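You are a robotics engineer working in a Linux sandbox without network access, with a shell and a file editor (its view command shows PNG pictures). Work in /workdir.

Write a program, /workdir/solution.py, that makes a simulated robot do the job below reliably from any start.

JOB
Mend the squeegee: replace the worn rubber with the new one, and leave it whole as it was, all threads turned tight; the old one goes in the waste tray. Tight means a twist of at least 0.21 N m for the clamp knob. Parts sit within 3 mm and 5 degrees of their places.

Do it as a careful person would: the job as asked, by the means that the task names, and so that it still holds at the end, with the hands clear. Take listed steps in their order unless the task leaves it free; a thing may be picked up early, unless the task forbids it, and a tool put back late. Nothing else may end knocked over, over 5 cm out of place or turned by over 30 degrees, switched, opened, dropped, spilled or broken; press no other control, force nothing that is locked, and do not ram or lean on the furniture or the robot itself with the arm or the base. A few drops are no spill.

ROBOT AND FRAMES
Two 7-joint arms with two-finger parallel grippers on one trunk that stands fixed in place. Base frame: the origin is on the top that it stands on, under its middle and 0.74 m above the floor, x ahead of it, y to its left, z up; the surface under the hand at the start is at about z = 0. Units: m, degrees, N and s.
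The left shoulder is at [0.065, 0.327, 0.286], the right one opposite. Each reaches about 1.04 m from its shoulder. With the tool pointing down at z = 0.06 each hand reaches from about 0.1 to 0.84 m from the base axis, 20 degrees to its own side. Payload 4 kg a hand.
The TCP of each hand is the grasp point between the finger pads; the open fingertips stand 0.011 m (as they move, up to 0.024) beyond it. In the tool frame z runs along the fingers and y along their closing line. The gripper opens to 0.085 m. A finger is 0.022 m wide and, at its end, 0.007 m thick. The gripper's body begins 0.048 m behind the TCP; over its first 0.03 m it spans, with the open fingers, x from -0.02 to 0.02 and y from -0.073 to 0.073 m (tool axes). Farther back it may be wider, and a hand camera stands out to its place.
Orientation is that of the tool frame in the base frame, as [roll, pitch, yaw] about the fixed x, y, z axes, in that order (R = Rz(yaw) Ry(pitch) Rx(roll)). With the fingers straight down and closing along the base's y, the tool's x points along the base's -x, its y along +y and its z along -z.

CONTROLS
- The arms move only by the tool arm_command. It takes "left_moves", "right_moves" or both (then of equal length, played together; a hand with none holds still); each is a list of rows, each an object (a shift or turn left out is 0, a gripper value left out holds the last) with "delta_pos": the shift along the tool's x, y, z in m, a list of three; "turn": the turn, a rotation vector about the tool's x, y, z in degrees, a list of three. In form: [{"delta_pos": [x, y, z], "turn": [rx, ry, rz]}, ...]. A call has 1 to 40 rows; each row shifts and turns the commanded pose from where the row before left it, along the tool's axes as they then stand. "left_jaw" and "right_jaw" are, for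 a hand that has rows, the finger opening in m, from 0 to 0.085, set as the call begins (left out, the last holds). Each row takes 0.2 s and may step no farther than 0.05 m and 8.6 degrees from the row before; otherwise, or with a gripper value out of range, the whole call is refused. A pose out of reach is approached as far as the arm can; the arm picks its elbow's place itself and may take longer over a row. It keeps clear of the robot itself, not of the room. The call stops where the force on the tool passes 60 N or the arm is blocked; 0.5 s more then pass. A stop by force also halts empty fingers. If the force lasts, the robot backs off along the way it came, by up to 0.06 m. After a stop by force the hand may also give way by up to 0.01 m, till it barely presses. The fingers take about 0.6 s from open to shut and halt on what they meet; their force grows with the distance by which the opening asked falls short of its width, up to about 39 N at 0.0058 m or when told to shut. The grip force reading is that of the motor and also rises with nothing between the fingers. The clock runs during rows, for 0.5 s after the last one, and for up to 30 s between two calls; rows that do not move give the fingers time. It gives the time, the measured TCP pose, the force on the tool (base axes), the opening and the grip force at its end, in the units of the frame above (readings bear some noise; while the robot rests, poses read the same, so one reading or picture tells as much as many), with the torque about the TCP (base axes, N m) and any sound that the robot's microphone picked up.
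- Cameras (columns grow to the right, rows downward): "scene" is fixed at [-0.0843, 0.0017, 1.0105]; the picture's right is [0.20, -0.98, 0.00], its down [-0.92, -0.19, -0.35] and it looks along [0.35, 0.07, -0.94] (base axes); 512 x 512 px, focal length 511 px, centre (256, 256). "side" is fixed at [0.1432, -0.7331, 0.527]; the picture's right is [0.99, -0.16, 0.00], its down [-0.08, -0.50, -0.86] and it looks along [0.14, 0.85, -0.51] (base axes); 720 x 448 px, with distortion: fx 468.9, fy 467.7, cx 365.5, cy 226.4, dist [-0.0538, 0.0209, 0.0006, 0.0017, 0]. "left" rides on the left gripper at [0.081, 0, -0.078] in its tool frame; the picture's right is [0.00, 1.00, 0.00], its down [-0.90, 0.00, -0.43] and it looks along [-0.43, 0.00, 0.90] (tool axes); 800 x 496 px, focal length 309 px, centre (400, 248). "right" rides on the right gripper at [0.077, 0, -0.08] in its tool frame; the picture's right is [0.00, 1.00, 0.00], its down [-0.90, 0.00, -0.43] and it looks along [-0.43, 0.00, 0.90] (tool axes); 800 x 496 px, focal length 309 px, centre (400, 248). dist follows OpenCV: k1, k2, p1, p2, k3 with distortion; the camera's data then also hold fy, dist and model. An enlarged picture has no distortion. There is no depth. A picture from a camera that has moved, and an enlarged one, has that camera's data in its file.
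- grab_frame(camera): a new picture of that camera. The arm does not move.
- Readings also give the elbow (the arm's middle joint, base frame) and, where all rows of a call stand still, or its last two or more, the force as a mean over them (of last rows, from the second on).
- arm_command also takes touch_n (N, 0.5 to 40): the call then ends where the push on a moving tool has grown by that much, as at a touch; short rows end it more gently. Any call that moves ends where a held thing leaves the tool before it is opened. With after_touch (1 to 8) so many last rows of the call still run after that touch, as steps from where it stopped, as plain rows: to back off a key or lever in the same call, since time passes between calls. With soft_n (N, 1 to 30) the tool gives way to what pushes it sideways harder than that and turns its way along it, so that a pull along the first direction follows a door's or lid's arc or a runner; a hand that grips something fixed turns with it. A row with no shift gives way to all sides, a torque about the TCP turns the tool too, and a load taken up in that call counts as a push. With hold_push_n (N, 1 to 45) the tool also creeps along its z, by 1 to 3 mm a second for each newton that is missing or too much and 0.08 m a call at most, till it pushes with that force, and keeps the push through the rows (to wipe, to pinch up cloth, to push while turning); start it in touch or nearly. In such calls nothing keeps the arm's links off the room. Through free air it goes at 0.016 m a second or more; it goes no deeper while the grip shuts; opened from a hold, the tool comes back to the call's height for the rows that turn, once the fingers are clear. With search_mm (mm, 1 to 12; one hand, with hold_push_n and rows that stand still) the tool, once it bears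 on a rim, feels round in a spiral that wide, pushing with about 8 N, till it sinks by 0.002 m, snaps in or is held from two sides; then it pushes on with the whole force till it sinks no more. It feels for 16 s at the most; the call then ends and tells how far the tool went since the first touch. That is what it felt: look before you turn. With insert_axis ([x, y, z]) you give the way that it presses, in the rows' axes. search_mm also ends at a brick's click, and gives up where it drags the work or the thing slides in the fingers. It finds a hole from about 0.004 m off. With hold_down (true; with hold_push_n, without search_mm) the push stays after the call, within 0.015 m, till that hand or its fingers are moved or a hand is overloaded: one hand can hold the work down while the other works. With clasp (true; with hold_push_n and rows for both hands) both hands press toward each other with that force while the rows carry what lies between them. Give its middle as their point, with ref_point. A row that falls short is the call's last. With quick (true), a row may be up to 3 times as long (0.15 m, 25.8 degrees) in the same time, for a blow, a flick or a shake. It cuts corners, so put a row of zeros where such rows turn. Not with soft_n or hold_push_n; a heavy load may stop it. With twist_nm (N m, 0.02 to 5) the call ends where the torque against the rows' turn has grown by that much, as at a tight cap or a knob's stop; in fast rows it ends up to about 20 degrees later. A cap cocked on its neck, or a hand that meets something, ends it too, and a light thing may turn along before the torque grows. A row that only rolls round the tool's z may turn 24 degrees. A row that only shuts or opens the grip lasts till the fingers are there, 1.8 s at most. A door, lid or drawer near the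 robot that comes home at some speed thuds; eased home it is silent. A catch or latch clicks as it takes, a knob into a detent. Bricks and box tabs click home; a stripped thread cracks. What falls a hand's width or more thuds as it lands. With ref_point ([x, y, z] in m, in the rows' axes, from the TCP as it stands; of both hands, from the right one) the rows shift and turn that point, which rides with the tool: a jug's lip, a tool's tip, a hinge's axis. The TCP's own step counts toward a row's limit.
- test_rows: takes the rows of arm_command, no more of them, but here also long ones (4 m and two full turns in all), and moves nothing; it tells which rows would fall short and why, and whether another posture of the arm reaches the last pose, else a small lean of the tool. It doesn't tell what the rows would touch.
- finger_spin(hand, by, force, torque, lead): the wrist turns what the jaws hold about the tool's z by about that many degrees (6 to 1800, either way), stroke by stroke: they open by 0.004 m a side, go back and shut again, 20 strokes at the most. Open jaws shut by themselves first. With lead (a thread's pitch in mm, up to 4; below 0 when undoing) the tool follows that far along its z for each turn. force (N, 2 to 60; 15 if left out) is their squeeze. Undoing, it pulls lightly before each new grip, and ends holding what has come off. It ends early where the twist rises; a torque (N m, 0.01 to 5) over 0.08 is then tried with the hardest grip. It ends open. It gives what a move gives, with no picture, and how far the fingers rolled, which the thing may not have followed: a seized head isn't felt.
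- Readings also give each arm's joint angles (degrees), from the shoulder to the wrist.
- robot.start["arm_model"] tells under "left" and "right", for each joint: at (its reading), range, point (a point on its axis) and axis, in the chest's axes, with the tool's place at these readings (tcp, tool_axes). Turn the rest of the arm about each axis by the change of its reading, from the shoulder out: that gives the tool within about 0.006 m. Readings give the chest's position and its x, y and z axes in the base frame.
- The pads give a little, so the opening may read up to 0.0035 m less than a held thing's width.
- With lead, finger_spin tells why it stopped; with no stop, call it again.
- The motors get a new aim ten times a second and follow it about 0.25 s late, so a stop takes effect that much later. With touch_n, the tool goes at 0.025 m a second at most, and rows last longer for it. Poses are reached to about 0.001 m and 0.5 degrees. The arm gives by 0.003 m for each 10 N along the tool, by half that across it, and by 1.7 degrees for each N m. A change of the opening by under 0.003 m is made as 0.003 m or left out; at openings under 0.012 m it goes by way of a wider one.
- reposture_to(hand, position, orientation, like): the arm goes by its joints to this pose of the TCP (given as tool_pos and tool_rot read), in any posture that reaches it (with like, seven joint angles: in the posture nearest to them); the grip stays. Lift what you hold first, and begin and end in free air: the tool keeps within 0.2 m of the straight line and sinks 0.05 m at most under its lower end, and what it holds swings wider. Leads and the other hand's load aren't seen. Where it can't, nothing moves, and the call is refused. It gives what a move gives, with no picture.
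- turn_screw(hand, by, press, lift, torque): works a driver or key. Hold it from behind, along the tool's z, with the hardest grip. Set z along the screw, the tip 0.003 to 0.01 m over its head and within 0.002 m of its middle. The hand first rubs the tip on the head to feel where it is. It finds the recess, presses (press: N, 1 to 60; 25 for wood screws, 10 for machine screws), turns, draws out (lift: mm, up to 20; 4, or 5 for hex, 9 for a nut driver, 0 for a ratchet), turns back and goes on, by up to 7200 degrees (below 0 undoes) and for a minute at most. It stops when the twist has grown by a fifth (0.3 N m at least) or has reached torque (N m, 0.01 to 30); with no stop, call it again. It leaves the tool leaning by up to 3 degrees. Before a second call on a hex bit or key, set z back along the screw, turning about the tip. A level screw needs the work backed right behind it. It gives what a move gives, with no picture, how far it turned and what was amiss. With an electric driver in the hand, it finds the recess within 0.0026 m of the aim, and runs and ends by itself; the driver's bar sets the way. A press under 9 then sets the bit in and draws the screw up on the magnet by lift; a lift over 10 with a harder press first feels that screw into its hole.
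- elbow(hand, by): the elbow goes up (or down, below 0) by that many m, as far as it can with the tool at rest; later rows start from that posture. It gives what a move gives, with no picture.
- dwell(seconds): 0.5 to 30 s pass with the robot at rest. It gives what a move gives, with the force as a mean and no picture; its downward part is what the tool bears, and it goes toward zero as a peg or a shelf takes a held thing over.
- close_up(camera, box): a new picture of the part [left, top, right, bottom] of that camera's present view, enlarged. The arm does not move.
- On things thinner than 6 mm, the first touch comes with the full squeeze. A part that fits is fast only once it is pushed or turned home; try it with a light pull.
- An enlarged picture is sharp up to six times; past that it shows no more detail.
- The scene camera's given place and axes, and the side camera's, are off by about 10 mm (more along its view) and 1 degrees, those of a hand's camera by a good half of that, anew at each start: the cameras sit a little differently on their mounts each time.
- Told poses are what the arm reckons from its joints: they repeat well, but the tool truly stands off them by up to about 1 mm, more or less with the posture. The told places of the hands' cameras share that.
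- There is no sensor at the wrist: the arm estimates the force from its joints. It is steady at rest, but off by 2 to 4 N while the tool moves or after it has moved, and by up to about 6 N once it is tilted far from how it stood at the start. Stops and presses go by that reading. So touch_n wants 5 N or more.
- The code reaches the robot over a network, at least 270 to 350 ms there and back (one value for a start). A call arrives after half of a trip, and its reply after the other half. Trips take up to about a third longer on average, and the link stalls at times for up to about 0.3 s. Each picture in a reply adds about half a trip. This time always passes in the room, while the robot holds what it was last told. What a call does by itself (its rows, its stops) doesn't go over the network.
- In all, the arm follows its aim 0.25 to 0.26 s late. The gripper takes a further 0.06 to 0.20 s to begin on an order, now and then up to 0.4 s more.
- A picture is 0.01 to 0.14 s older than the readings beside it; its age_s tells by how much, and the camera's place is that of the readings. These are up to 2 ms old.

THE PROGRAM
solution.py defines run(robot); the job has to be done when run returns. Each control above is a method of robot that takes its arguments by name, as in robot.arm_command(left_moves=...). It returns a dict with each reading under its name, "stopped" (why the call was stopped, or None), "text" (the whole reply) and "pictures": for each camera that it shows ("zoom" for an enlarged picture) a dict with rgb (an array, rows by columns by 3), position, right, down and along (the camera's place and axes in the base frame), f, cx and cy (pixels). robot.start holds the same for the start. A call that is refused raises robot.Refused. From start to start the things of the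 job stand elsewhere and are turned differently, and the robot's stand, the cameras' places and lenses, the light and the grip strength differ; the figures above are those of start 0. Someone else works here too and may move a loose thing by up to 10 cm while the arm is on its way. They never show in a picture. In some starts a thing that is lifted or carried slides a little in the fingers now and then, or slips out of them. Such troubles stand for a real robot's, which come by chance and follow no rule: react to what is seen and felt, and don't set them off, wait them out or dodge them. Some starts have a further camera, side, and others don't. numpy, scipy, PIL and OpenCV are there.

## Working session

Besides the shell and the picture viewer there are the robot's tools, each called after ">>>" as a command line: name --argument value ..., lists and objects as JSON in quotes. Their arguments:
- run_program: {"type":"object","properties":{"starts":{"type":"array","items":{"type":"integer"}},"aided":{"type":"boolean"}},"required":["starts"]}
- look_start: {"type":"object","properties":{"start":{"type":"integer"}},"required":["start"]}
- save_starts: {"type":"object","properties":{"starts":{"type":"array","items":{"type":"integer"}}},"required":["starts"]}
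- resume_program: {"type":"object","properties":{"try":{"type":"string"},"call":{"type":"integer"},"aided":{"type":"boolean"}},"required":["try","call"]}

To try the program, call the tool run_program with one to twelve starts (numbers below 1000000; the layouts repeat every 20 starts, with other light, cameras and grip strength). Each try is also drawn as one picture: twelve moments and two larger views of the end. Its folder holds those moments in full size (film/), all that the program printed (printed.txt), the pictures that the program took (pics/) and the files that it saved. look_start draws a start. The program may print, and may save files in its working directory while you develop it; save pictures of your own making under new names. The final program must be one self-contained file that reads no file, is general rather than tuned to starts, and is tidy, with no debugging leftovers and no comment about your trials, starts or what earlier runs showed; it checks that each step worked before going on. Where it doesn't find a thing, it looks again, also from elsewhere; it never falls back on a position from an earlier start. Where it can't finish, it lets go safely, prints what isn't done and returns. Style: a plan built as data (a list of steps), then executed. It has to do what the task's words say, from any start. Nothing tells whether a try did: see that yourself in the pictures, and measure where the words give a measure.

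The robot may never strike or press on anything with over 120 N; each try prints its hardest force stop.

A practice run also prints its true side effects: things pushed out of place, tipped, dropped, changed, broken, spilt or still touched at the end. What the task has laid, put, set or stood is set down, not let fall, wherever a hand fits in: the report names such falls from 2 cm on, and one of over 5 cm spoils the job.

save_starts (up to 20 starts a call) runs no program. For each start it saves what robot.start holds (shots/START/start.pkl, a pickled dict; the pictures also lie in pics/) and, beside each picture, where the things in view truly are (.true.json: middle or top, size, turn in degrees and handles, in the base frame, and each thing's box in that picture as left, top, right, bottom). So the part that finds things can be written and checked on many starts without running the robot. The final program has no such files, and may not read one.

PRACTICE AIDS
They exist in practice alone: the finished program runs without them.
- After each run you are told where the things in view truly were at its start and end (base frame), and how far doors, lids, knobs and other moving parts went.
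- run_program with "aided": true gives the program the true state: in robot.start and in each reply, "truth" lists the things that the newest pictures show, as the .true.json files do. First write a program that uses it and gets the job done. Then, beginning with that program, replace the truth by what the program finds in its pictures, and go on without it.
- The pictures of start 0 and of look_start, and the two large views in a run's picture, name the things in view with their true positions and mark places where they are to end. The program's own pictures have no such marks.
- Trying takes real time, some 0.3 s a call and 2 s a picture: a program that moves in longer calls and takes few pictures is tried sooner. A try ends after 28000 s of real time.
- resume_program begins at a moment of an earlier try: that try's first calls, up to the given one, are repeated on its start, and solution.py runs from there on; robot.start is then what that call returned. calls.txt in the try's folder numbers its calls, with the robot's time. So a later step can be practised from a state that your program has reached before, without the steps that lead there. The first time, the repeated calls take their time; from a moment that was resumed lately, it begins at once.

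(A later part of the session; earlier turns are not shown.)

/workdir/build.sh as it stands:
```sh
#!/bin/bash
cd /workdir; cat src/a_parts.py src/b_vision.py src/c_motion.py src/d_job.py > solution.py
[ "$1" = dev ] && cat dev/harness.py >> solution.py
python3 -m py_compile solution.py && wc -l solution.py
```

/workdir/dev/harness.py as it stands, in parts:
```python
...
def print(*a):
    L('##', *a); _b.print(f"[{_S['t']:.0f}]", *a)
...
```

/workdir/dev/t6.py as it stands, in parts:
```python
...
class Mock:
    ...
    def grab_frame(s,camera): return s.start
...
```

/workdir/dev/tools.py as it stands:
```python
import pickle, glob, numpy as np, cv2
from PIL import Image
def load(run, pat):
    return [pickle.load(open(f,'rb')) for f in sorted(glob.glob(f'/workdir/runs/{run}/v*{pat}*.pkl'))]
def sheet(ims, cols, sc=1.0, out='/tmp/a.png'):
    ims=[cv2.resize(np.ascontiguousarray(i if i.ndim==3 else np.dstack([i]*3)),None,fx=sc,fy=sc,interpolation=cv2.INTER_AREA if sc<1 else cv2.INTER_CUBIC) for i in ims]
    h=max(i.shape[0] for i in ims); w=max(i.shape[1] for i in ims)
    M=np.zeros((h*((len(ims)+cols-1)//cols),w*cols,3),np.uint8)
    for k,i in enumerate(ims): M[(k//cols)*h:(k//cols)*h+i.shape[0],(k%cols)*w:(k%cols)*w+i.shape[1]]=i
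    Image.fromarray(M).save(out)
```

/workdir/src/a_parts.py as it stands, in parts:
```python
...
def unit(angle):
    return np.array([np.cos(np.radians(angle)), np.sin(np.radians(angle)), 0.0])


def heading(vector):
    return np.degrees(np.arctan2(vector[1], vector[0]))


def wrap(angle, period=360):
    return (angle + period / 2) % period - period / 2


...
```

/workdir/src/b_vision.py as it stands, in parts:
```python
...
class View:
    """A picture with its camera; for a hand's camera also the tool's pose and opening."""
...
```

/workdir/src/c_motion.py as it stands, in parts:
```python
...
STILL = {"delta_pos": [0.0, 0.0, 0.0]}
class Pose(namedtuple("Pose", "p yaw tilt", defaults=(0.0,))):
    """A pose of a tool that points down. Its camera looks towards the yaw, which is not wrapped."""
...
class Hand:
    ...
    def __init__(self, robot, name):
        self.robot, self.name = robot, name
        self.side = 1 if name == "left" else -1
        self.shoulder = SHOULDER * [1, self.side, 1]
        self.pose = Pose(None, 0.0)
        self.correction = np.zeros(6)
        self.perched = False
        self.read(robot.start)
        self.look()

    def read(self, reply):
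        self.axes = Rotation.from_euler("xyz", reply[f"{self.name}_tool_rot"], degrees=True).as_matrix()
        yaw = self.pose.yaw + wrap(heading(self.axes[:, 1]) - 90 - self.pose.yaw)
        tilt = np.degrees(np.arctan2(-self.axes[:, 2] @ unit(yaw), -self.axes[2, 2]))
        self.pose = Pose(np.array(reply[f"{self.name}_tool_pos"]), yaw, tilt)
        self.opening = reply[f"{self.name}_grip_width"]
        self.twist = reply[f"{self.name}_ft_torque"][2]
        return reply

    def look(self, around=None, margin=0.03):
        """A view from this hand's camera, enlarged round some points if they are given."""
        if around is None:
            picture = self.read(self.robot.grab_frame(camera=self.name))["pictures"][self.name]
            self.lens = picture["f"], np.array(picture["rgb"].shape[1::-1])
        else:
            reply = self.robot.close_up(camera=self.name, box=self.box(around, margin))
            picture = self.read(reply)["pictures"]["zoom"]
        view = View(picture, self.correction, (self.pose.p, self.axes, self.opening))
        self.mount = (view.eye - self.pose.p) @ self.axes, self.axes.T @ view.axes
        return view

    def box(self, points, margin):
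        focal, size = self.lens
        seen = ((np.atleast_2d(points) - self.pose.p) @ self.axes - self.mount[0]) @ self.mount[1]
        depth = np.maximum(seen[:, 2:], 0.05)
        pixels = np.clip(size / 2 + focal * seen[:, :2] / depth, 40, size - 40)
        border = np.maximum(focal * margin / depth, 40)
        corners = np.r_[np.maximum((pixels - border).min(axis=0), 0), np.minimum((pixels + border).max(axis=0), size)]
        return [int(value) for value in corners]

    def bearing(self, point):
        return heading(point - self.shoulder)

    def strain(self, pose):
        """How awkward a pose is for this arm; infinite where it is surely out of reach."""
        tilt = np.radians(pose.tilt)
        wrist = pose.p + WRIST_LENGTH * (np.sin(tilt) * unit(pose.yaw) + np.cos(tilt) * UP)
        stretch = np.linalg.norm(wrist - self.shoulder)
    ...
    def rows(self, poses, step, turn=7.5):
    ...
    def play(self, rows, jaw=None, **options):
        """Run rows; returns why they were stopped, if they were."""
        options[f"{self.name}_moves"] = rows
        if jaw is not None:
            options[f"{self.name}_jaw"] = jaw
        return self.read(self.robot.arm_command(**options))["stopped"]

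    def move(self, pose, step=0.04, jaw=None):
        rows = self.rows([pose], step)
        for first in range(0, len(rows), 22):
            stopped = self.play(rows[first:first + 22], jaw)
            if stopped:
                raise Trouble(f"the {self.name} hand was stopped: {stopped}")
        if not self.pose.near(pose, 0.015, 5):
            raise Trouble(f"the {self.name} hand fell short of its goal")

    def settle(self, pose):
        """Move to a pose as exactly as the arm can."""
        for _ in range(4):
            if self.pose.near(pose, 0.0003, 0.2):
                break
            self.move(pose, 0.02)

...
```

View /tmp/b.png

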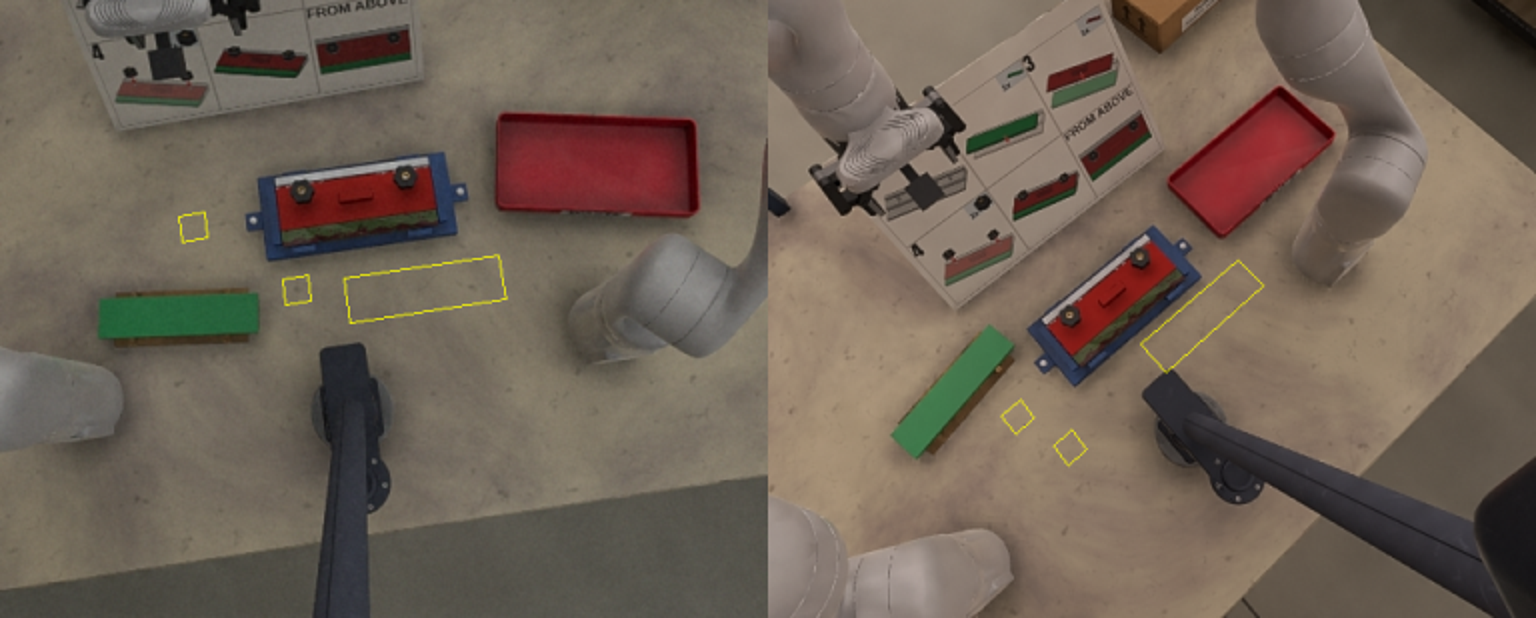

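>>> run_program --starts '[0,7]' --aided true

```text
start 0: the program ran to its end; ended at 1 s after 1 calls; force stops 0; side effects: none; picture: runs/010_start0/film.png
truly, at the start (base frame, m): new rubber middle [0.199, 0.39, 0.019], turned -66.0 degrees; clamp bar middle [0.314, 0.11, 0.04], turned -90.0 degrees; clamp knob middle [0.328, 0.176, 0.045], turned -90.0 degrees; clamp knob middle [0.328, 0.044, 0.045], turned -90.0 degrees; worn rubber middle [0.29, 0.11, 0.025], turned -90.0 degrees; waste top [0.233, -0.19, 0.004], turned -80.0 degrees; squeegee holder middle [0.32, 0.11, 0.032], turned -90.0 degrees; squeegee leaflet middle [0.567, 0.121, 0.133], turned -71.0 degrees; waste tray middle [0.233, -0.19, 0.015], turned -80.0 degrees; ribbed rest middle [0.199, 0.39, 0.007], turned -66.0 degrees
truly, at the end (base frame, m): new rubber middle [0.199, 0.39, 0.019], turned -66.0 degrees; clamp bar middle [0.314, 0.11, 0.04], turned -90.0 degrees; clamp knob middle [0.328, 0.176, 0.045], turned -90.0 degrees; clamp knob middle [0.328, 0.044, 0.045], turned -90.0 degrees; worn rubber middle [0.29, 0.11, 0.025], turned -90.0 degrees; waste top [0.233, -0.19, 0.004], turned -80.0 degrees; squeegee holder middle [0.32, 0.11, 0.032], turned -90.0 degrees; squeegee leaflet middle [0.567, 0.121, 0.133], turned -71.0 degrees; waste tray middle [0.233, -0.19, 0.015], turned -80.0 degrees; ribbed rest middle [0.199, 0.39, 0.007], turned -66.0 degrees
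Traceback (most recent call last):
  File "solution.py", line 1241, in run
    try: _run(_Robot(robot))
         ~~~~^^^^^^^^^^^^^^^
  File "solution.py", line 1155, in run
    job = Mending(robot)
  File "solution.py", line 611, in __init__
    self.both = [Hand(robot, "right"), Hand(robot, "left")]
                 ~~~~^^^^^^^^^^^^^^^^
  File "solution.py", line 412, in __init__
    self.look()
    ~~~~~~~~~^^
  File "solution.py", line 1203, in new
    r = old(self, *a, **k)
  File "solution.py", line 426, in look
    picture = self.read(self.robot.grab_frame(camera=self.name))["pictures"][self.name]
              ~~~~~~~~~^^^^^^^^^^^^^^^^^^^^^^^^^^^^^^^^^^^^^^^^^
  File "solution.py", line 415, in read
    self.axes = Rotation.from_euler("xyz", reply[f"{self.name}_tool_rot"], degrees=True).as_matrix()
                                           ~~~~~^^^^^^^^^^^^^^^^^^^^^^^^^
KeyError: 'right_tool_rot'

real 1

start 7: the program ran to its end; ended at 1 s after 1 calls; force stops 0; side effects: none; picture: runs/010_start7/film.png
truly, at the start (base frame, m): new rubber middle [0.357, -0.089, 0.019], turned 10.0 degrees; clamp bar middle [0.59, 0.014, 0.04], turned 0.0 degrees; clamp knob middle [0.524, 0.028, 0.045], turned 0.0 degrees; clamp knob middle [0.656, 0.028, 0.045], turned 0.0 degrees; worn rubber middle [0.59, -0.01, 0.025], turned 0.0 degrees; waste top [0.864, -0.089, 0.004], turned -23.0 degrees; squeegee leaflet middle [0.516, 0.273, 0.133], turned -11.0 degrees; squeegee holder middle [0.59, 0.02, 0.032], turned 0.0 degrees; ribbed rest middle [0.357, -0.089, 0.007], turned 10.0 degrees
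truly, at the end (base frame, m): new rubber middle [0.357, -0.089, 0.019], turned 10.0 degrees; clamp bar middle [0.59, 0.014, 0.04], turned 0.0 degrees; clamp knob middle [0.524, 0.028, 0.045], turned 0.0 degrees; clamp knob middle [0.656, 0.028, 0.045], turned 0.0 degrees; worn rubber middle [0.59, -0.01, 0.025], turned 0.0 degrees; waste top [0.864, -0.089, 0.004], turned -23.0 degrees; squeegee leaflet middle [0.516, 0.273, 0.133], turned -11.0 degrees; squeegee holder middle [0.59, 0.02, 0.032], turned 0.0 degrees; ribbed rest middle [0.357, -0.089, 0.007], turned 10.0 degrees
Traceback (most recent call last):
  File "solution.py", line 1241, in run
    try: _run(_Robot(robot))
         ~~~~^^^^^^^^^^^^^^^
  File "solution.py", line 1155, in run
    job = Mending(robot)
  File "solution.py", line 611, in __init__
    self.both = [Hand(robot, "right"), Hand(robot, "left")]
                 ~~~~^^^^^^^^^^^^^^^^
  File "solution.py", line 412, in __init__
    self.look()
    ~~~~~~~~~^^
  File "solution.py", line 1203, in new
    r = old(self, *a, **k)
  File "solution.py", line 426, in look
    picture = self.read(self.robot.grab_frame(camera=self.name))["pictures"][self.name]
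              ~~~~~~~~~^^^^^^^^^^^^^^^^^^^^^^^^^^^^^^^^^^^^^^^^^
  File "solution.py", line 415, in read
    self.axes = Rotation.from_euler("xyz", reply[f"{self.name}_tool_rot"], degrees=True).as_matrix()
                                           ~~~~~^^^^^^^^^^^^^^^^^^^^^^^^^
KeyError: 'right_tool_rot'

real 1
```

```bash
cd /workdir/dev; python3 -c "
from tools import *
for t in ('knob_on','knob_lies','cal','stud'):
  for x in load('009_start0',t)[-2:]:
    p=x['pic']; A=np.array([p['right'],p['down'],p['along']]).T
    print(t,p['f'],p['cx'],p['cy'],np.round((np.array(p['position'])-x['p'])@x['R'],4),np.round(x['R'].T@A,4).ravel(),p['along'],p['position'])
"
cd ../src; python3 - <<'E'
c=open('c_motion.py').read()
i=c.index('        self.read(robot.start)'); j=c.index('    def bearing')
c=c[:i]+'''        self.read(robot.start)
        view = View(robot.start["pictures"][name])
        self.lens = view.focal, np.array(view.rgb.shape[1::-1])
        self.mount = (view.eye - self.pose.p) @ self.axes, self.axes.T @ view.axes

    def read(self, reply):
        axes = Rotation.from_euler("xyz", reply[f"{self.name}_tool_rot"], degrees=True).as_matrix()
        self.note_pose(np.array(reply[f"{self.name}_tool_pos"]), axes)
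        self.opening = reply[f"{self.name}_grip_width"]
        self.twist = reply[f"{self.name}_ft_torque"][2]
        return reply

    def note_pose(self, position, axes):
        yaw = self.pose.yaw + wrap(heading(axes[:, 1]) - 90 - self.pose.yaw)
        tilt = np.degrees(np.arctan2(-axes[:, 2] @ unit(yaw), -axes[2, 2]))
        self.pose, self.axes = Pose(position, yaw, tilt), axes

    def look(self, around=None, margin=0.03):
        """A view from this hand's camera, enlarged round some points if they are given."""
        if around is None:
            picture = self.robot.grab_frame(camera=self.name)["pictures"][self.name]
        else:
            picture = self.robot.close_up(camera=self.name, box=self.box(around, margin))["pictures"]["zoom"]
        view = View(picture, self.correction)
        axes = view.told[0] @ self.mount[1].T
        self.note_pose(view.told[1] - axes @ self.mount[0], axes)
        view.tool = self.pose.p, self.axes, self.opening
        return view

    def box(self, points, margin):
        """The part of the picture that holds these points, whatever the error of the camera's mount."""
        focal, size = self.lens
        seen = ((np.atleast_2d(points) - self.pose.p) @ self.axes - self.mount[0]) @ self.mount[1]
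        seen = Rotation.from_rotvec(-self.correction[:3]).apply(seen - self.correction[3:])
        depth = np.maximum(seen[:, 2:], 0.05)
        pixels = np.clip(size / 2 + focal * seen[:, :2] / depth, 42, size - 42)
        border = np.maximum(focal * margin / depth, 42)
        corners = np.r_[np.maximum((pixels - border).min(axis=0), 0), np.minimum((pixels + border).max(axis=0), size)]
        return [int(value) for value in corners]

'''+c[j:]
c=c.replace('"""The part of the picture that holds these points, whatever the error of the camera\'s mount."""','"""The part of the picture that holds these points and a margin round them."""')
open('c_motion.py','w').write(c)
E
../build.sh dev
```

```text
knob_on 957.5 400.0 210.8 [ 0.0773  0.0003 -0.0804] [-1.000e-03 -9.025e-01 -4.306e-01  1.000e+00 -1.300e-03  7.000e-04
 -1.100e-03 -4.306e-01  9.025e-01] [ 0.0031 -0.4306 -0.9025] [0.3277 0.1206 0.1814]
knob_on 957.5 400.0 210.8 [ 0.077  -0.0006 -0.0801] [ 0.0042 -0.9024 -0.4309  0.9999  0.003   0.0034 -0.0018 -0.431   0.9023] [ 0.057  -0.4255 -0.9031] [0.3175 0.2522 0.1799]
knob_lies 308.9 400.0 248.0 [ 0.0766 -0.0003 -0.0802] [ 1.400e-03 -9.029e-01 -4.298e-01  1.000e+00  1.200e-03  7.000e-04
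 -1.000e-04 -4.299e-01  9.029e-01] [ 0.3695  0.2133 -0.9044] [0.1289 0.0134 0.1813]
knob_lies 308.9 400.0 248.0 [ 0.0768  0.0004 -0.0805] [ 1.800e-03 -9.032e-01 -4.292e-01  1.000e+00  2.100e-03 -4.000e-04
  1.200e-03 -4.291e-01  9.032e-01] [ 0.3385  0.2562 -0.9054] [ 0.1343 -0.0672  0.1831]
cal 464.3 400.0 282.6 [ 0.0765 -0.0001 -0.0807] [ 3.600e-03 -9.032e-01 -4.293e-01  1.000e+00  3.300e-03  1.500e-03
  1.000e-04 -4.293e-01  9.032e-01] [ 0.0039  0.4309 -0.9024] [0.3494 0.0328 0.2805]
cal 464.3 400.0 282.6 [ 0.0769 -0.0003 -0.0806] [ 2.900e-03 -9.031e-01 -4.294e-01  1.000e+00  2.800e-03  1.000e-03
  3.000e-04 -4.294e-01  9.032e-01] [ 0.0037  0.431  -0.9024] [0.2996 0.0328 0.1906]
stud 957.5 400.0 210.8 [ 0.077   0.0005 -0.0802] [-6.000e-04 -9.023e-01 -4.311e-01  1.000e+00  1.000e-04 -1.500e-03
  1.400e-03 -4.311e-01  9.023e-01] [ 0.3688  0.2139 -0.9045] [0.262  0.0076 0.1797]
stud 957.5 400.0 210.8 [ 0.0772 -0.0001 -0.0803] [ 2.1000e-03 -9.0180e-01 -4.3220e-01  1.0001e+00  1.8000e-03  1.3000e-03
 -4.0000e-04 -4.3220e-01  9.0180e-01] [ 0.3383  0.2562 -0.9055] [0.2675 0.13   0.1809]
1251 solution.py
```

```bash
cd /workdir/src; python3 - <<'E'
c=open('c_motion.py').read()
c=c.replace('''        rows = self.rows([pose], step)
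        for first in range(0, len(rows), 22):''','''        rows = self.rows([pose], step) + [STILL] * rests
        for first in range(0, len(rows), 22):''')
c=c.replace("def move(self, pose, step=0.04, jaw=None):","def move(self, pose, step=0.04, rests=1):")
c=c.replace("stopped = self.play(rows[first:first + 22], jaw)","stopped = self.play(rows[first:first + 22])")
c=c.replace("self.move(pose, 0.02)","self.move(pose, 0.02, rests=3)")
open('c_motion.py','w').write(c)
E
../build.sh dev
```

```text
1251 solution.py
```

>>> run_program --starts '[0,7]' --aided true

```text
start 0: the program ran to its end; ended at 639 s after 326 calls; force stops 0; side effects: none; picture: runs/011_start0/film.png
truly, at the start (base frame, m): new rubber middle [0.199, 0.39, 0.019], turned -66.0 degrees; clamp bar middle [0.314, 0.11, 0.04], turned -90.0 degrees; clamp knob middle [0.328, 0.176, 0.045], turned -90.0 degrees; clamp knob middle [0.328, 0.044, 0.045], turned -90.0 degrees; worn rubber middle [0.29, 0.11, 0.025], turned -90.0 degrees; waste top [0.233, -0.19, 0.004], turned -80.0 degrees; squeegee holder middle [0.32, 0.11, 0.032], turned -90.0 degrees; squeegee leaflet middle [0.567, 0.121, 0.133], turned -71.0 degrees; waste tray middle [0.233, -0.19, 0.015], turned -80.0 degrees; ribbed rest middle [0.199, 0.39, 0.007], turned -66.0 degrees
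truly, at the end (base frame, m): new rubber middle [0.199, 0.39, 0.019], turned -66.0 degrees; clamp bar middle [0.201, 0.11, 0.011], turned -90.0 degrees; clamp knob middle [0.094, 0.152, 0.011], turned 31.0 degrees; clamp knob middle [0.123, 0.091, 0.011], turned 44.0 degrees; worn rubber middle [0.262, -0.002, 0.033], turned -86.0 degrees; waste top [0.232, -0.191, 0.004], turned -80.0 degrees; ribbed rest middle [0.199, 0.39, 0.007], turned -66.0 degrees
[0] 1. find the squeegee
[23] 2. calibrate the hands' cameras
[86] 3. find the new rubber and the waste tray
[86] 4. take off the first knob
[292] 5. take off the second knob
[452] 6. lift off the clamp bar
[488] 7. lay the worn rubber in the waste tray
[534]   the left hand was stopped: stopped in row 7 (left hand): the held thing left the tool; the commanded pose is now the measured one
[554]   the worn rubber was not where it had been seen
[566]   the worn rubber was not where it had been seen
[579]   the worn rubber was not where it had been seen
[591]   the worn rubber was not where it had been seen
[603]   the worn rubber was not where it had been seen
[616]   the worn rubber was not where it had been seen
[628]   the worn rubber was not where it had been seen
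[638] Not done: lay the worn rubber in the waste tray; lay the new rubber in the holder; put the clamp bar back; put the first knob on; turn the first knob tight; put the second knob on; turn the second knob tight; take the hands clear
real 681

start 7: the program ran to its end; ended at 579 s after 274 calls; force stops 0; side effects: none; picture: runs/011_start7/film.png
truly, at the start (base frame, m): new rubber middle [0.357, -0.089, 0.019], turned 10.0 degrees; clamp bar middle [0.59, 0.014, 0.04], turned 0.0 degrees; clamp knob middle [0.524, 0.028, 0.045], turned 0.0 degrees; clamp knob middle [0.656, 0.028, 0.045], turned 0.0 degrees; worn rubber middle [0.59, -0.01, 0.025], turned 0.0 degrees; waste top [0.864, -0.089, 0.004], turned -23.0 degrees; squeegee leaflet middle [0.516, 0.273, 0.133], turned -11.0 degrees; squeegee holder middle [0.59, 0.02, 0.032], turned 0.0 degrees; ribbed rest middle [0.357, -0.089, 0.007], turned 10.0 degrees
truly, at the end (base frame, m): new rubber middle [0.357, -0.089, 0.019], turned 10.0 degrees; clamp bar middle [0.573, -0.104, 0.011], turned -22.0 degrees; clamp knob middle [0.58, -0.217, 0.011], turned 56.0 degrees; clamp knob middle [0.664, -0.095, 0.013], turned 131.0 degrees; worn rubber middle [0.59, -0.01, 0.025], turned 0.0 degrees; waste top [0.864, -0.089, 0.004], turned -23.0 degrees; squeegee leaflet middle [0.516, 0.273, 0.133], turned -11.0 degrees
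[0] 1. find the squeegee
[19] 2. calibrate the hands' cameras
[46] 3. find the new rubber and the waste tray
[46] 4. take off the first knob
[219] 5. take off the second knob
[407] 6. lift off the clamp bar
[430]   the right hand was stopped: stopped in row 5 (right hand): the held thing left the tool; the commanded pose is now the measured one
[452]   the fingers missed the clamp bar
[478]   the fingers missed the clamp bar
[496]   the fingers missed the clamp bar
[513]   the fingers missed the clamp bar
[531]   the fingers missed the clamp bar
[549]   the fingers missed the clamp bar
[566]   the fingers missed the clamp bar
[579] Not done: lift off the clamp bar; lay the worn rubber in the waste tray; lay the new rubber in the holder; put the clamp bar back; put the first knob on; turn the first knob tight; put the second knob on; turn the second knob tight; take the hands clear
real 612
```

```bash
cd /workdir/runs; cut -c1-330 011_start0/log.txt | head -130
```

```text
[0 #0] ## 1. find the squeegee
[23 #11] ## 2. calibrate the hands' cameras
[86 #53]   cal [320.2 109.9   0. ] -89.95 [array([-0.2, -1.5,  8. ,  3.7, -3.9,  6.1]), array([ 4.9, -2.7,  1.5,  4.9, 11.7, -4.4])] [ 3.2 -2.6  0. ] [([0.32, 0.11, 0.032], -90.0)]
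[86 #53] ## 3. find the new rubber and the waste tray
[86 #53]   supplies new rubber at [205.1 376.1  24. ] yaw 113.8 pitch 0.0 ERR [  6.1 -13.9   0. ] -0.2 tilt 0 waste tray at [ 228.9 -192.3   30. ] yaw 99.9 pitch 0.0 ERR [-4.1 -2.3  0. ] -0.1 tilt 0
[86 #53] ## 4. take off the first knob
[86 #54]   choose right cost 3.2 ([328.0, 176.0, 66.0], -90, 0) ([90.0, 150.0, 32.0], 30, 0)
[99 #61]   sight first knob first knob at [328.  176.9  56.5] yaw -90.0 pitch 0.0 ERR [0.  0.9 1.2] 0.0 tilt 0
[107 #65]   settle [ 0.1  0.1 -0. ] 0.26 0.10
[108 #66]   lower [-0. -0. -0.] -0.25 -0.00
[186 #91]   > finger_spin fingers rolled: -120.0 | strokes: 2
[200 #93]   > finger_spin fingers rolled: -120.0 | strokes: 2
[214 #95]   > finger_spin fingers rolled: -120.0 | strokes: 2
[227 #97]   > finger_spin fingers rolled: -120.0 | strokes: 2
[241 #99]   > finger_spin fingers rolled: -120.0 | strokes: 2
[255 #101]   > finger_spin fingers rolled: -120.0 | strokes: 2
[267 #103]   > finger_spin fingers rolled: -120.0 | strokes: 2 | stopped: it has come off its thread and is still held
[268 #105]   in hand d=4.8 w=0.0296 [ 4.5 -0.1  8.8] first knob at [323.3 174.1  71.8] yaw 30.5 pitch 0.0 ERR [-3.7 -1.9  5.5] -1.5 tilt 0
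[274 #109]   in hand d=0.4 w=0.0296 [ 4.6 -0.1  8.8] first knob at [ 86.6 147.4  46.5] yaw 29.9 pitch 0.0 ERR [-3.4 -1.6  5.2] -1.1 tilt 0
[281 #113]   settle [ 0.1 -0.1 -0.6] 0.45 0.10
[284 #114]   > arm_command stopped in row 12 (right hand): the force on the tool changed by as much as was asked; the commanded pose now lies on the row's line, as far along as the tool got
[286 #115]   > arm_command stopped in row 3 (right hand): the force on the tool changed by as much as was asked; the commanded pose now lies on the row's line, as far along as the tool got
[286 #115]   lower [0.3 0.3 8.9] -0.05 0.00
[292 #121]   sight first knob first knob at [ 93.  151.9  22.1] yaw 30.0 pitch 0.0 ERR [-1.  -0.1  0.8] -1.0 tilt 0
[292 #121]   rolls 120:-0.24:29.6:30.0 120:-0.18:30.8:151.0 120:-0.19:30.8:-89.0 120:-0.12:29.6:31.0 120:-0.05:30.8:151.0 120:-0.16:30.8:-89.0 120:-0.21:29.6:31.0 120:0.02:30.8:152.0 120:-0.13:30.8:-88.0 120:-0.16:29.6:32.0 120:-0.16:30.8:152.0 120:-0.17:30.8:-87.0
[292 #121] ## 5. take off the second knob
[292 #122]   choose right cost 4.3 ([328.0, 44.0, 66.0], -105, 0) ([120.0, 90.0, 32.0], 30, 0)
[301 #128]   sight second knob second knob at [328.5  44.   55. ] yaw -90.0 pitch 0.0 ERR [ 0.5 -0.  -0.3] 0.0 tilt 0
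[309 #132]   settle [ 0.3 -0.1 -0.1] 0.26 -0.10
[310 #133]   lower [ 0.   0.1 -0.5] -0.24 -0.20
[415 #168]   > finger_spin fingers rolled: -120.0 | strokes: 2
[426 #170]   > finger_spin fingers rolled: -120.0 | strokes: 2 | stopped: it has come off its thread and is still held
[427 #172]   in hand d=4.0 w=0.0308 [ 3.6 -0.1 10.7] second knob at [324.4  42.1  70.4] yaw 14.9 pitch 0.0 ERR [-3.6 -0.9  4.1] -13.1 tilt 1
[434 #176]   in hand d=0.6 w=0.0308 [ 3.7 -0.1 10.6] second knob at [116.4  89.1  45.2] yaw 30.2 pitch 0.0 ERR [-3.6 -1.9  3.9] -13.8 tilt 0
[441 #180]   settle [ 0.7  0.1 -0.2] -0.01 -0.20
[444 #181]   > arm_command stopped in row 12 (right hand): the force on the tool changed by as much as was asked; the commanded pose now lies on the row's line, as far along as the tool got
[446 #182]   > arm_command stopped in row 3 (right hand): the force on the tool changed by as much as was asked; the commanded pose now lies on the row's line, as far along as the tool got
[446 #182]   lower [0.5 0.2 8.1] -0.01 0.20
[452 #188]   sight second knob second knob at [122.4  91.1  22.3] yaw 30.2 pitch 0.0 ERR [-0.6  0.1  1. ] -13.8 tilt 0
[452 #188]   rolls 120:-0.14:30.8:30.0 120:-0.29:30.4:151.0 120:-0.05:30.0:-90.0 120:-0.12:30.8:30.0 120:-0.20:30.4:150.0 120:-0.17:29.6:-91.0 120:-0.08:30.8:29.0 120:-0.32:30.8:149.0 120:-0.11:29.6:-91.0 120:-0.06:30.8:29.0 120:-0.02:30.8:149.0 120:-0.17:29.6:-91.0 120:-0.12:30.8:28.0 120:-0.14:30.8:149.0 120:-0.11:29.6:-92.0 1
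[452 #188] ## 6. lift off the clamp bar
[452 #189]   choose right cost 2.5 ([314.0, 118.0, 61.0], -90, 0) ([200.0, 118.0, 32.0], -90, 0)
[460 #193]   sight clamp bar clamp bar at [313.1 109.3  34.1] yaw -90.1 pitch -0.3 ERR [ 0.1  0.3 -0.4] -0.1 tilt 0
[466 #196]   settle [-0.1  0.2  0. ] 0.03 0.10
[467 #197]   lower [ 0.  -0.   0.2] 0.03 0.00
[469 #199]   in hand d=0.4 w=0.014 [-8.1 -0.6 26.6] clamp bar at [312.7 109.3  34.3] yaw -90.1 pitch -0.2 ERR [-0.3  0.3 -0.2] -0.1 tilt 0
[474 #203]   in hand d=0.5 w=0.014 [-8.2 -0.7 26.8] clamp bar at [200.5 109.8  28.6] yaw -90.1 pitch -0.3 ERR [ 0.5 -0.2 -0.9] -0.1 tilt 0
[481 #207]   settle [-0.  -0.2  0.1] 0.32 0.36
[485 #208]   > arm_command stopped in row 15 (right hand): the force on the tool changed by as much as was asked; the commanded pose now lies on the row's line, as far along as the tool got
[485 #208]   lower [0.1 0.2 4.1] -0.08 -0.04
[488 #211]   sight clamp bar clamp bar at [201.  109.7   5. ] yaw 270.1 pitch 0.0 ERR [ 0.  -0.3 -0.5] 0.1 tilt 0
[488 #211] ## 7. lay the worn rubber in the waste tray
[501 #218]   choose left cost 0.4 ([290.0, 102.0, 43.0], 90, 0) ([230.0, -200.0, 27.0], 100, 0)
[513 #224]   sight waste tray waste tray at [ 231.6 -189.4   30. ] yaw 99.8 pitch 0.0 ERR [-1.4  0.6 -0. ] -0.2 tilt 0
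[518 #228]   sight worn rubber worn rubber at [289.1 110.3  33.1] yaw 89.6 pitch 2.5 ERR [0.1 1.3 3.1] -0.4 tilt 0
[526 #232]   settle [ 0.  -0.4  0.6] -0.01 -0.10
[528 #233]   lower [-0.3  0.4 -0.1] -0.01 0.20
[529 #235]   in hand d=0.8 w=0.048 [-6.3  0.1 13.5] worn rubber at [289.3 110.7  32.5] yaw 89.7 pitch 1.1 ERR [0.3 1.7 2.5] -0.3 tilt 0
[534 #237]   > arm_command stopped in row 7 (left hand): the held thing left the tool; the commanded pose is now the measured one
[534 #237] ##   the left hand was stopped: stopped in row 7 (left hand): the held thing left the tool; the commanded pose is now the measured one
[536 #240]   choose left cost 0.1 ([262.0, -44.0, 23.0], 95, 0) ([233.0, -197.0, 27.0], 100, 0)
[540 #243]   sight waste tray waste tray at [ 231.2 -190.    30. ] yaw 100.0 pitch 0.0 ERR [-0.8  1.  -0. ] 0.0 tilt 0
[545 #247]   sight worn rubber worn rubber at [261.9  -1.8  36.3] yaw 94.0 pitch 3.0 ERR [-0.1  0.2 -1.7] -0.0 tilt 2
[550 #251]   sight worn rubber NONE
[554 #255]   search worn rubber at [264.2  -0.4  36.3] yaw 94.3 pitch 0.0 ERR [ 2.2  1.6 -1.7] 0.3 tilt 2
[554 #255] ##   the worn rubber was not where it had been seen
[554 #256]   choose left cost 0.1 ([265.0, -8.0, 49.0], 94, 0) ([233.0, -198.0, 27.0], 100, 0)
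[556 #258]   sight waste tray waste tray at [ 231.3 -190.1   30. ] yaw 100.1 pitch 0.0 ERR [-0.7  0.9 -0. ] 0.1 tilt 0
[562 #262]   sight worn rubber NONE
[566 #266]   search worn rubber at [264.   -0.5  36.3] yaw 94.3 pitch 0.0 ERR [ 2.   1.5 -1.7] 0.3 tilt 2
[566 #266] ##   the worn rubber was not where it had been seen
[566 #267]   choose left cost 0.1 ([265.0, -8.0, 49.0], 94, 0) ([233.0, -198.0, 27.0], 100, 0)
[569 #269]   sight waste tray waste tray at [ 231. -190.   30.] yaw 100.1 pitch 0.0 ERR [-1.  1. -0.] 0.1 tilt 0
[574 #273]   sight worn rubber NONE
[579 #277]   search worn rubber at [264.2  -0.8  36.3] yaw 94.0 pitch 0.0 ERR [ 2.2  1.2 -1.7] 0.0 tilt 2
[579 #277] ##   the worn rubber was not where it had been seen
[579 #278]   choose left cost 0.1 ([265.0, -9.0, 49.0], 94, 0) ([232.0, -198.0, 27.0], 100, 0)
[582 #280]   sight waste tray waste tray at [ 231.2 -190.1   30. ] yaw 100.1 pitch 0.0 ERR [-0.8  0.9 -0. ] 0.1 tilt 0
[587 #284]   sight worn rubber NONE
[591 #288]   search worn rubber at [263.9  -0.8  36.3] yaw 94.2 pitch 0.0 ERR [ 1.9  1.2 -1.7] 0.2 tilt 2
[591 #288] ##   the worn rubber was not where it had been seen
[591 #289]   choose left cost 0.1 ([264.0, -9.0, 49.0], 94, 0) ([233.0, -198.0, 27.0], 100, 0)
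[594 #291]   sight waste tray waste tray at [ 231.1 -190.1   30. ] yaw 100.1 pitch 0.0 ERR [-0.9  0.9 -0. ] 0.1 tilt 0
[599 #295]   sight worn rubber NONE
[603 #299]   search worn rubber at [264.3  -0.6  36.3] yaw 94.2 pitch 0.0 ERR [ 2.3  1.4 -1.7] 0.2 tilt 2
[603 #299] ##   the worn rubber was not where it had been seen
[603 #300]   choose left cost 0.1 ([265.0, -9.0, 49.0], 94, 0) ([232.0, -198.0, 27.0], 100, 0)
[606 #302]   sight waste tray waste tray at [ 231.4 -190.2   28.9] yaw 100.2 pitch -0.0 ERR [-0.6  0.8 -1.1] 0.2 tilt 0
[612 #306]   sight worn rubber NONE
[616 #310]   search worn rubber at [263.8  -0.8  36.3] yaw 94.1 pitch 0.0 ERR [ 1.8  1.2 -1.7] 0.1 tilt 2
[616 #310] ##   the worn rubber was not where it had been seen
[616 #311]   choose left cost 0.1 ([264.0, -9.0, 49.0], 94, 0) ([233.0, -198.0, 27.0], 100, 0)
[619 #313]   sight waste tray waste tray at [ 231.2 -190.    28.9] yaw 100.2 pitch -0.0 ERR [-0.8  1.  -1.1] 0.2 tilt 0
[624 #317]   sight worn rubber NONE
[628 #321]   search worn rubber at [264.2  -0.9  36.3] yaw 94.1 pitch 0.0 ERR [ 2.2  1.1 -1.7] 0.1 tilt 2
[628 #321] ##   the worn rubber was not where it had been seen
[638 #326] ## Not done: lay the worn rubber in the waste tray; lay the new rubber in the holder; put the clamp bar back; put the first knob on; turn the first knob tight; put the second knob on; turn the second knob tight; take the hands clear
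```

```bash
cd /workdir/runs; cut -c1-300 011_start7/log.txt | head -100
```

```text
[0 #0] ## 1. find the squeegee
[19 #10] ## 2. calibrate the hands' cameras
[46 #28]   cal [590.8  20.    0. ] -0.12 [array([-7.1, -4.7,  2.4,  1.7,  0.8, -4.7])] [-12.8  10.7   0. ] [([0.59, 0.02, 0.032], 0.0)]
[46 #28] ## 3. find the new rubber and the waste tray
[46 #28]   supplies new rubber at [356.9 -89.6  24. ] yaw 10.4 pitch 0.0 ERR [-0.1 -0.6  0. ] 0.4 tilt 0 waste tray at [863.7 -90.8  30. ] yaw 157.4 pitch 0.0 ERR [-0.3 -1.8  0. ] 0.4 tilt 0
[46 #28] ## 4. take off the first knob
[46 #29]   choose right cost 3.8 ([525.0, 28.0, 66.0], -240, 0) ([591.0, -90.0, 32.0], -120, 0)
[54 #35]   sight first knob first knob at [524.9  27.8  55.3] yaw -0.1 pitch 0.0 ERR [ 0.9 -0.2 -0. ] -0.1 tilt 0
[62 #39]   settle [0.4 0.5 0.4] -0.08 0.10
[64 #40]   lower [-0.5 -0.1 -0.2] -0.08 0.10
[167 #73]   > finger_spin fingers rolled: -120.0 | strokes: 2
[181 #75]   > finger_spin fingers rolled: -120.0 | strokes: 2
[193 #77]   > finger_spin fingers rolled: -120.0 | strokes: 2 | stopped: it has come off its thread and is still held
[194 #79]   in hand d=2.8 w=0.0309 [ 3.2  0.1 10.5] first knob at [526.2  29.4  69.3] yaw -120.3 pitch 0.0 ERR [2.2 2.4 4. ] -60.3 tilt 0
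[200 #83]   in hand d=0.7 w=0.0309 [ 2.7  0.  11.1] first knob at [591.6 -87.4  45.1] yaw -120.2 pitch 0.0 ERR [1.6 1.6 3.8] -60.2 tilt 0
[207 #87]   settle [-0.8  0.   0. ] -0.22 -0.00
[211 #88]   > arm_command stopped in row 13 (right hand): the force on the tool changed by as much as was asked; the commanded pose now lies on the row's line, as far along as the tool got
[212 #89]   > arm_command stopped in row 3 (right hand): the force on the tool changed by as much as was asked; the commanded pose now lies on the row's line, as far along as the tool got
[212 #89]   lower [0.2 0.1 6.6] -0.22 0.10
[219 #95]   sight first knob first knob at [589.3 -92.1  20.5] yaw -120.5 pitch 0.0 ERR [ 0.3 -0.1 -0.8] -60.5 tilt 0
[219 #95]   rolls 120:-0.07:30.9:120.0 120:-0.16:29.6:-120.0 120:-0.08:30.9:0.0 120:-0.06:30.9:120.0 120:-0.09:29.6:-120.0 120:0.04:30.9:0.0 120:-0.03:30.9:121.0 120:0.09:29.6:-120.0 120:0.08:30.9:0.0 120:0.04:30.9:120.0 120:0.03:29.6:-120.0 120:0.04:30.9:0.0 120:-0.02:30.9:120.0 120:0.09:29.6:-120.
[219 #95] ## 5. take off the second knob
[219 #96]   choose right cost 6.4 ([657.0, 28.0, 66.0], -240, 0) ([661.0, -100.0, 32.0], -120, 0)
[230 #102]   sight second knob second knob at [656.7  27.8  55.4] yaw -0.1 pitch 0.0 ERR [ 0.7 -0.2  0.1] -0.1 tilt 0
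[238 #106]   settle [ 0.3 -0.4 -0.2] 0.02 -0.00
[239 #107]   lower [-0.   0.2  0.2] 0.12 -0.00
[354 #140]   > finger_spin fingers rolled: -120.0 | strokes: 2
[368 #142]   > finger_spin fingers rolled: -120.0 | strokes: 2
[380 #144]   > finger_spin fingers rolled: -120.0 | strokes: 2 | stopped: it has come off its thread and is still held
[382 #146]   in hand d=3.6 w=0.0309 [ 3.7  0.  10.2] second knob at [658.3  30.3  70.6] yaw -120.2 pitch 0.0 ERR [2.3 2.3 4.3] -61.2 tilt 0
[388 #150]   in hand d=0.4 w=0.0309 [4.  0.  9.8] second knob at [662.1 -97.4  46.2] yaw -120.1 pitch 0.0 ERR [2.1 2.6 3.9] -61.1 tilt 0
[395 #154]   settle [ 0.  -0.2 -0.2] -0.05 -0.10
[399 #155]   > arm_command stopped in row 13 (right hand): the force on the tool changed by as much as was asked; the commanded pose now lies on the row's line, as far along as the tool got
[401 #156]   > arm_command stopped in row 4 (right hand): the force on the tool changed by as much as was asked; the commanded pose now lies on the row's line, as far along as the tool got
[401 #156]   lower [0.6 0.4 8.2] -0.05 0.20
[407 #162]   sight second knob second knob at [ 659.2 -102.9   20.7] yaw -120.2 pitch 0.0 ERR [ 1.2 -0.9 -0.6] -61.2 tilt 0
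[407 #162]   rolls 120:-0.05:30.9:120.0 120:0.11:29.6:-119.0 120:0.05:30.9:1.0 120:0.12:30.9:121.0 120:0.01:29.6:-119.0 120:-0.05:30.9:1.0 120:-0.03:30.9:121.0 120:-0.12:29.6:-118.0 120:-0.10:30.9:1.0 120:0.08:30.9:121.0 120:0.11:29.6:-119.0 120:0.05:30.9:1.0 120:0.12:30.9:121.0 120:-0.04:29.6:-119.
[407 #162] ## 6. lift off the clamp bar
[407 #163]   choose right cost 2.3 ([599.0, 14.0, 61.0], -180, 0) ([548.0, -190.0, 32.0], -180, 0)
[414 #167]   sight clamp bar clamp bar at [590.9  13.6  33.9] yaw 0.1 pitch 0.3 ERR [ 0.9  0.6 -0.6] 0.1 tilt 0
[422 #171]   settle [-0.6 -0.   0. ] 0.14 0.40
[424 #172]   lower [-0.4 -0.4 -0.4] 0.14 -0.10
[426 #174]   in hand d=0.7 w=0.0141 [-7.4  0.2 27. ] clamp bar at [590.8  12.9  34. ] yaw 0.1 pitch 0.2 ERR [ 0.8 -0.1 -0.5] 0.1 tilt 0
[430 #176]   > arm_command stopped in row 5 (right hand): the held thing left the tool; the commanded pose is now the measured one
[430 #176] ##   the right hand was stopped: stopped in row 5 (right hand): the held thing left the tool; the commanded pose is now the measured one
[433 #179]   choose right cost 2.2 ([574.0, -88.0, 32.0], -180, 0) ([548.0, -190.0, 32.0], -180, 0)
[436 #182]   sight clamp bar clamp bar at [571.9 -95.8  19.4] yaw 165.1 pitch 3.0 ERR [-4.1  0.2 12.9] 0.1 tilt 177
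[441 #186]   sight clamp bar clamp bar at [576.5 -96.6  19.4] yaw 164.6 pitch 0.0 ERR [ 0.5 -0.6 12.9] -0.4 tilt 177
[448 #190]   settle [ 0.7 -0.2 -0.2] -0.02 -0.10
[450 #191]   lower [-0.2  0.1  0.1] -0.02 0.20
[452 #192] ##   the fingers missed the clamp bar
[455 #195]   choose right cost 5.4 ([569.0, -94.0, 46.0], -15, 0) ([548.0, -190.0, 32.0], -180, 0)
[465 #200]   sight clamp bar clamp bar at [ 573.5 -104.9   19.4] yaw 157.8 pitch 0.0 ERR [ 0.5  0.1 13.9] -0.2 tilt 180
[467 #202]   sight clamp bar clamp bar at [ 574.2 -105.5   19.4] yaw 157.7 pitch 0.0 ERR [ 1.2 -0.5 13.9] -0.3 tilt 180
[475 #206]   settle [-0.2  0.1 -0.3] 0.31 0.10
[477 #207]   lower [-0.3 -0.2  0.5] -0.19 -0.20
[478 #208] ##   the fingers missed the clamp bar
[482 #211]   choose right cost 4.8 ([567.0, -102.0, 46.0], -22, 0) ([548.0, -190.0, 32.0], -180, 0)
[485 #214]   sight clamp bar clamp bar at [ 574.2 -105.3   19.4] yaw 157.7 pitch 0.0 ERR [ 1.2 -0.3 13.9] -0.3 tilt 180
[492 #218]   settle [-0.4 -0.6 -0.3] -0.21 0.20
[494 #219]   lower [0.1 0.6 0. ] 0.29 -0.20
[496 #220] ##   the fingers missed the clamp bar
[499 #223]   choose right cost 4.8 ([567.0, -102.0, 46.0], -22, 0) ([548.0, -190.0, 32.0], -180, 0)
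[503 #226]   sight clamp bar clamp bar at [ 573.5 -104.9   19.4] yaw 157.7 pitch 0.0 ERR [ 0.5  0.1 13.9] -0.3 tilt 180
[510 #230]   settle [-0.3 -0.5 -0.3] 0.30 -0.20
[512 #231]   lower [0.2 0.6 0.3] -0.20 -0.10
[513 #232] ##   the fingers missed the clamp bar
[517 #235]   choose right cost 4.8 ([566.0, -102.0, 46.0], -22, 0) ([548.0, -190.0, 32.0], -180, 0)
[520 #238]   sight clamp bar clamp bar at [ 573.5 -105.1   19.4] yaw 157.7 pitch 0.0 ERR [ 0.5 -0.1 13.9] -0.3 tilt 180
[528 #242]   settle [0.3 0.2 0.2] -0.25 0.10
[530 #243]   lower [-0.6 -0.7  0. ] 0.25 0.10
[531 #244] ##   the fingers missed the clamp bar
[534 #247]   choose right cost 4.8 ([566.0, -102.0, 46.0], -22, 0) ([548.0, -190.0, 32.0], -180, 0)
[537 #250]   sight clamp bar clamp bar at [ 573.4 -104.9   19.4] yaw 157.7 pitch 0.0 ERR [ 0.4  0.1 13.9] -0.3 tilt 180
[545 #254]   settle [0.  0.2 0.4] -0.19 0.10
[547 #255]   lower [-0.1 -0.  -0.8] -0.19 0.20
[549 #256] ##   the fingers missed the clamp bar
[552 #259]   choose right cost 4.8 ([566.0, -102.0, 46.0], -22, 0) ([548.0, -190.0, 32.0], -180, 0)
[555 #262]   sight clamp bar clamp bar at [ 574.2 -105.1   19.4] yaw 157.7 pitch 0.0 ERR [ 1.2 -1.1 13.9] -0.3 tilt 180
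[563 #266]   settle [-0.1 -0.2 -0.3] 0.07 0.10
[565 #267]   lower [-0.2 -0.   0.2] 0.07 0.10
[566 #268] ##   the fingers missed the clamp bar
[579 #274] ## Not done: lift off the clamp bar; lay the worn rubber in the waste tray; lay the new rubber in the holder; put the clamp bar back; put the first knob on; turn the first knob tight; put the second knob on; turn the second knob tight; take the hands clear
```

View /workdir/runs/011_start0/film.png

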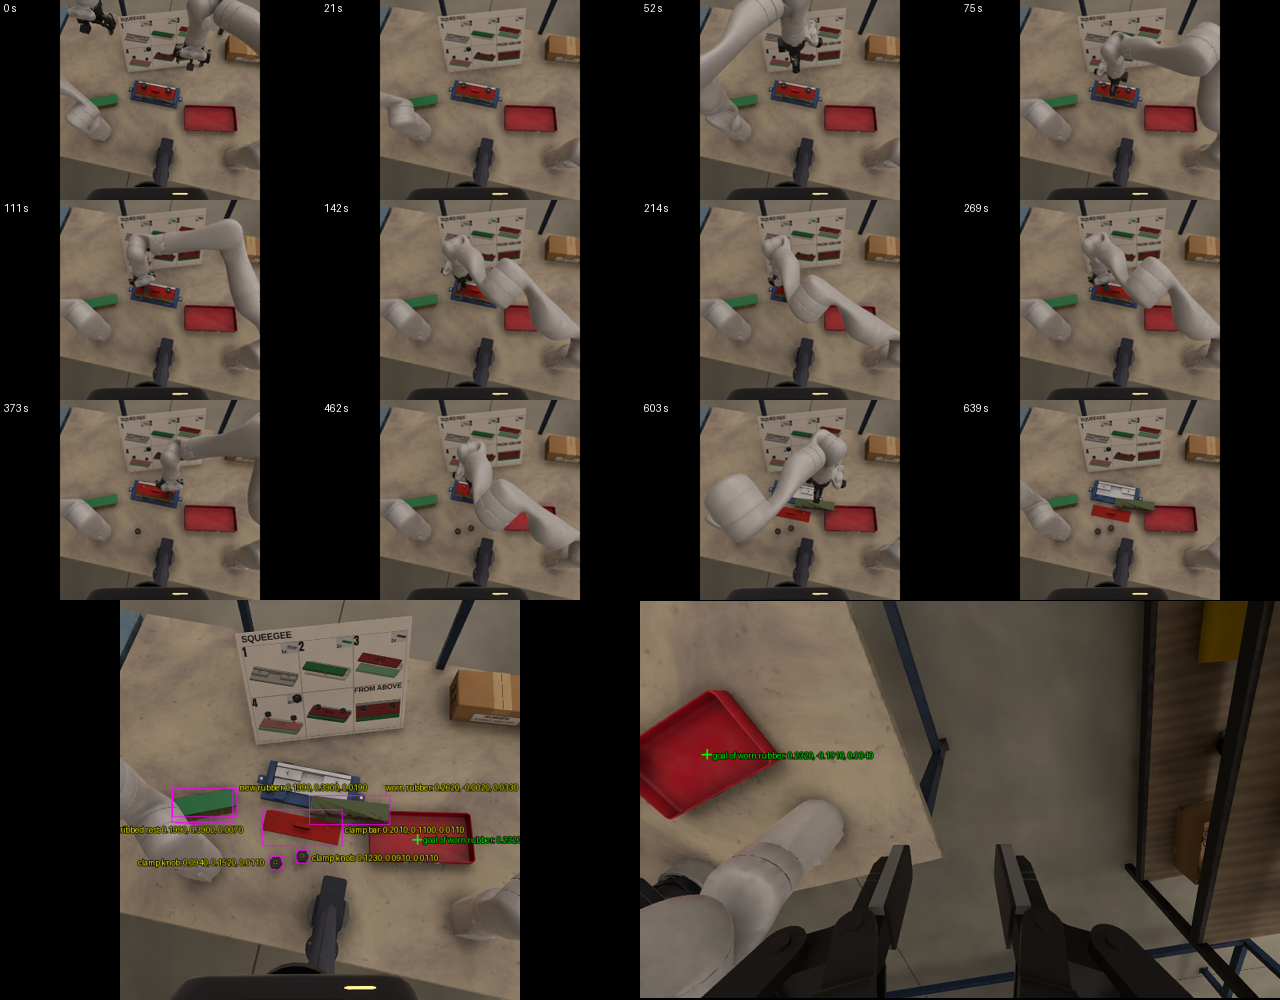

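```bash
cd /workdir/runs; sed -n '174,178p' 011_start7/calls.txt | cut -c1-400; sed -n '235,239p' 011_start0/calls.txt | cut -c1-300; cd ../dev; cat >> tools.py <<'E'
def src():
    return ''.join(open(f'/workdir/src/{f}.py').read() for f in ('a_parts','b_vision','c_motion','d_job'))
def wload(run, n, View):
    d=pickle.load(open(f'/workdir/runs/{run}/w{n:04d}.pkl','rb')); v=View.__new__(View); v.__dict__.update(d['view']); v.rgb=v.rgb.astype(np.float32); v.truth=d['truth']; v.around=d['around']; return v
def wims(run, ns):
    return [pickle.load(open(f'/workdir/runs/{run}/w{n:04d}.pkl','rb'))['view']['rgb'] for n in ns]
E
python3 -c "
from tools import *
sheet(wims('011_start7',[174,182,186,200])+wims('011_start0',[228,235,247,251,255]),3,0.7)"
```

```text
174 426.1 s grab_frame
175 428.1 s arm_command
176 429.9 s arm_command
177 431.3 s arm_command
178 432.6 s arm_command
235 529.6 s grab_frame
236 531.6 s arm_command
237 533.5 s arm_command
238 535.0 s arm_command
239 536.4 s arm_command
```

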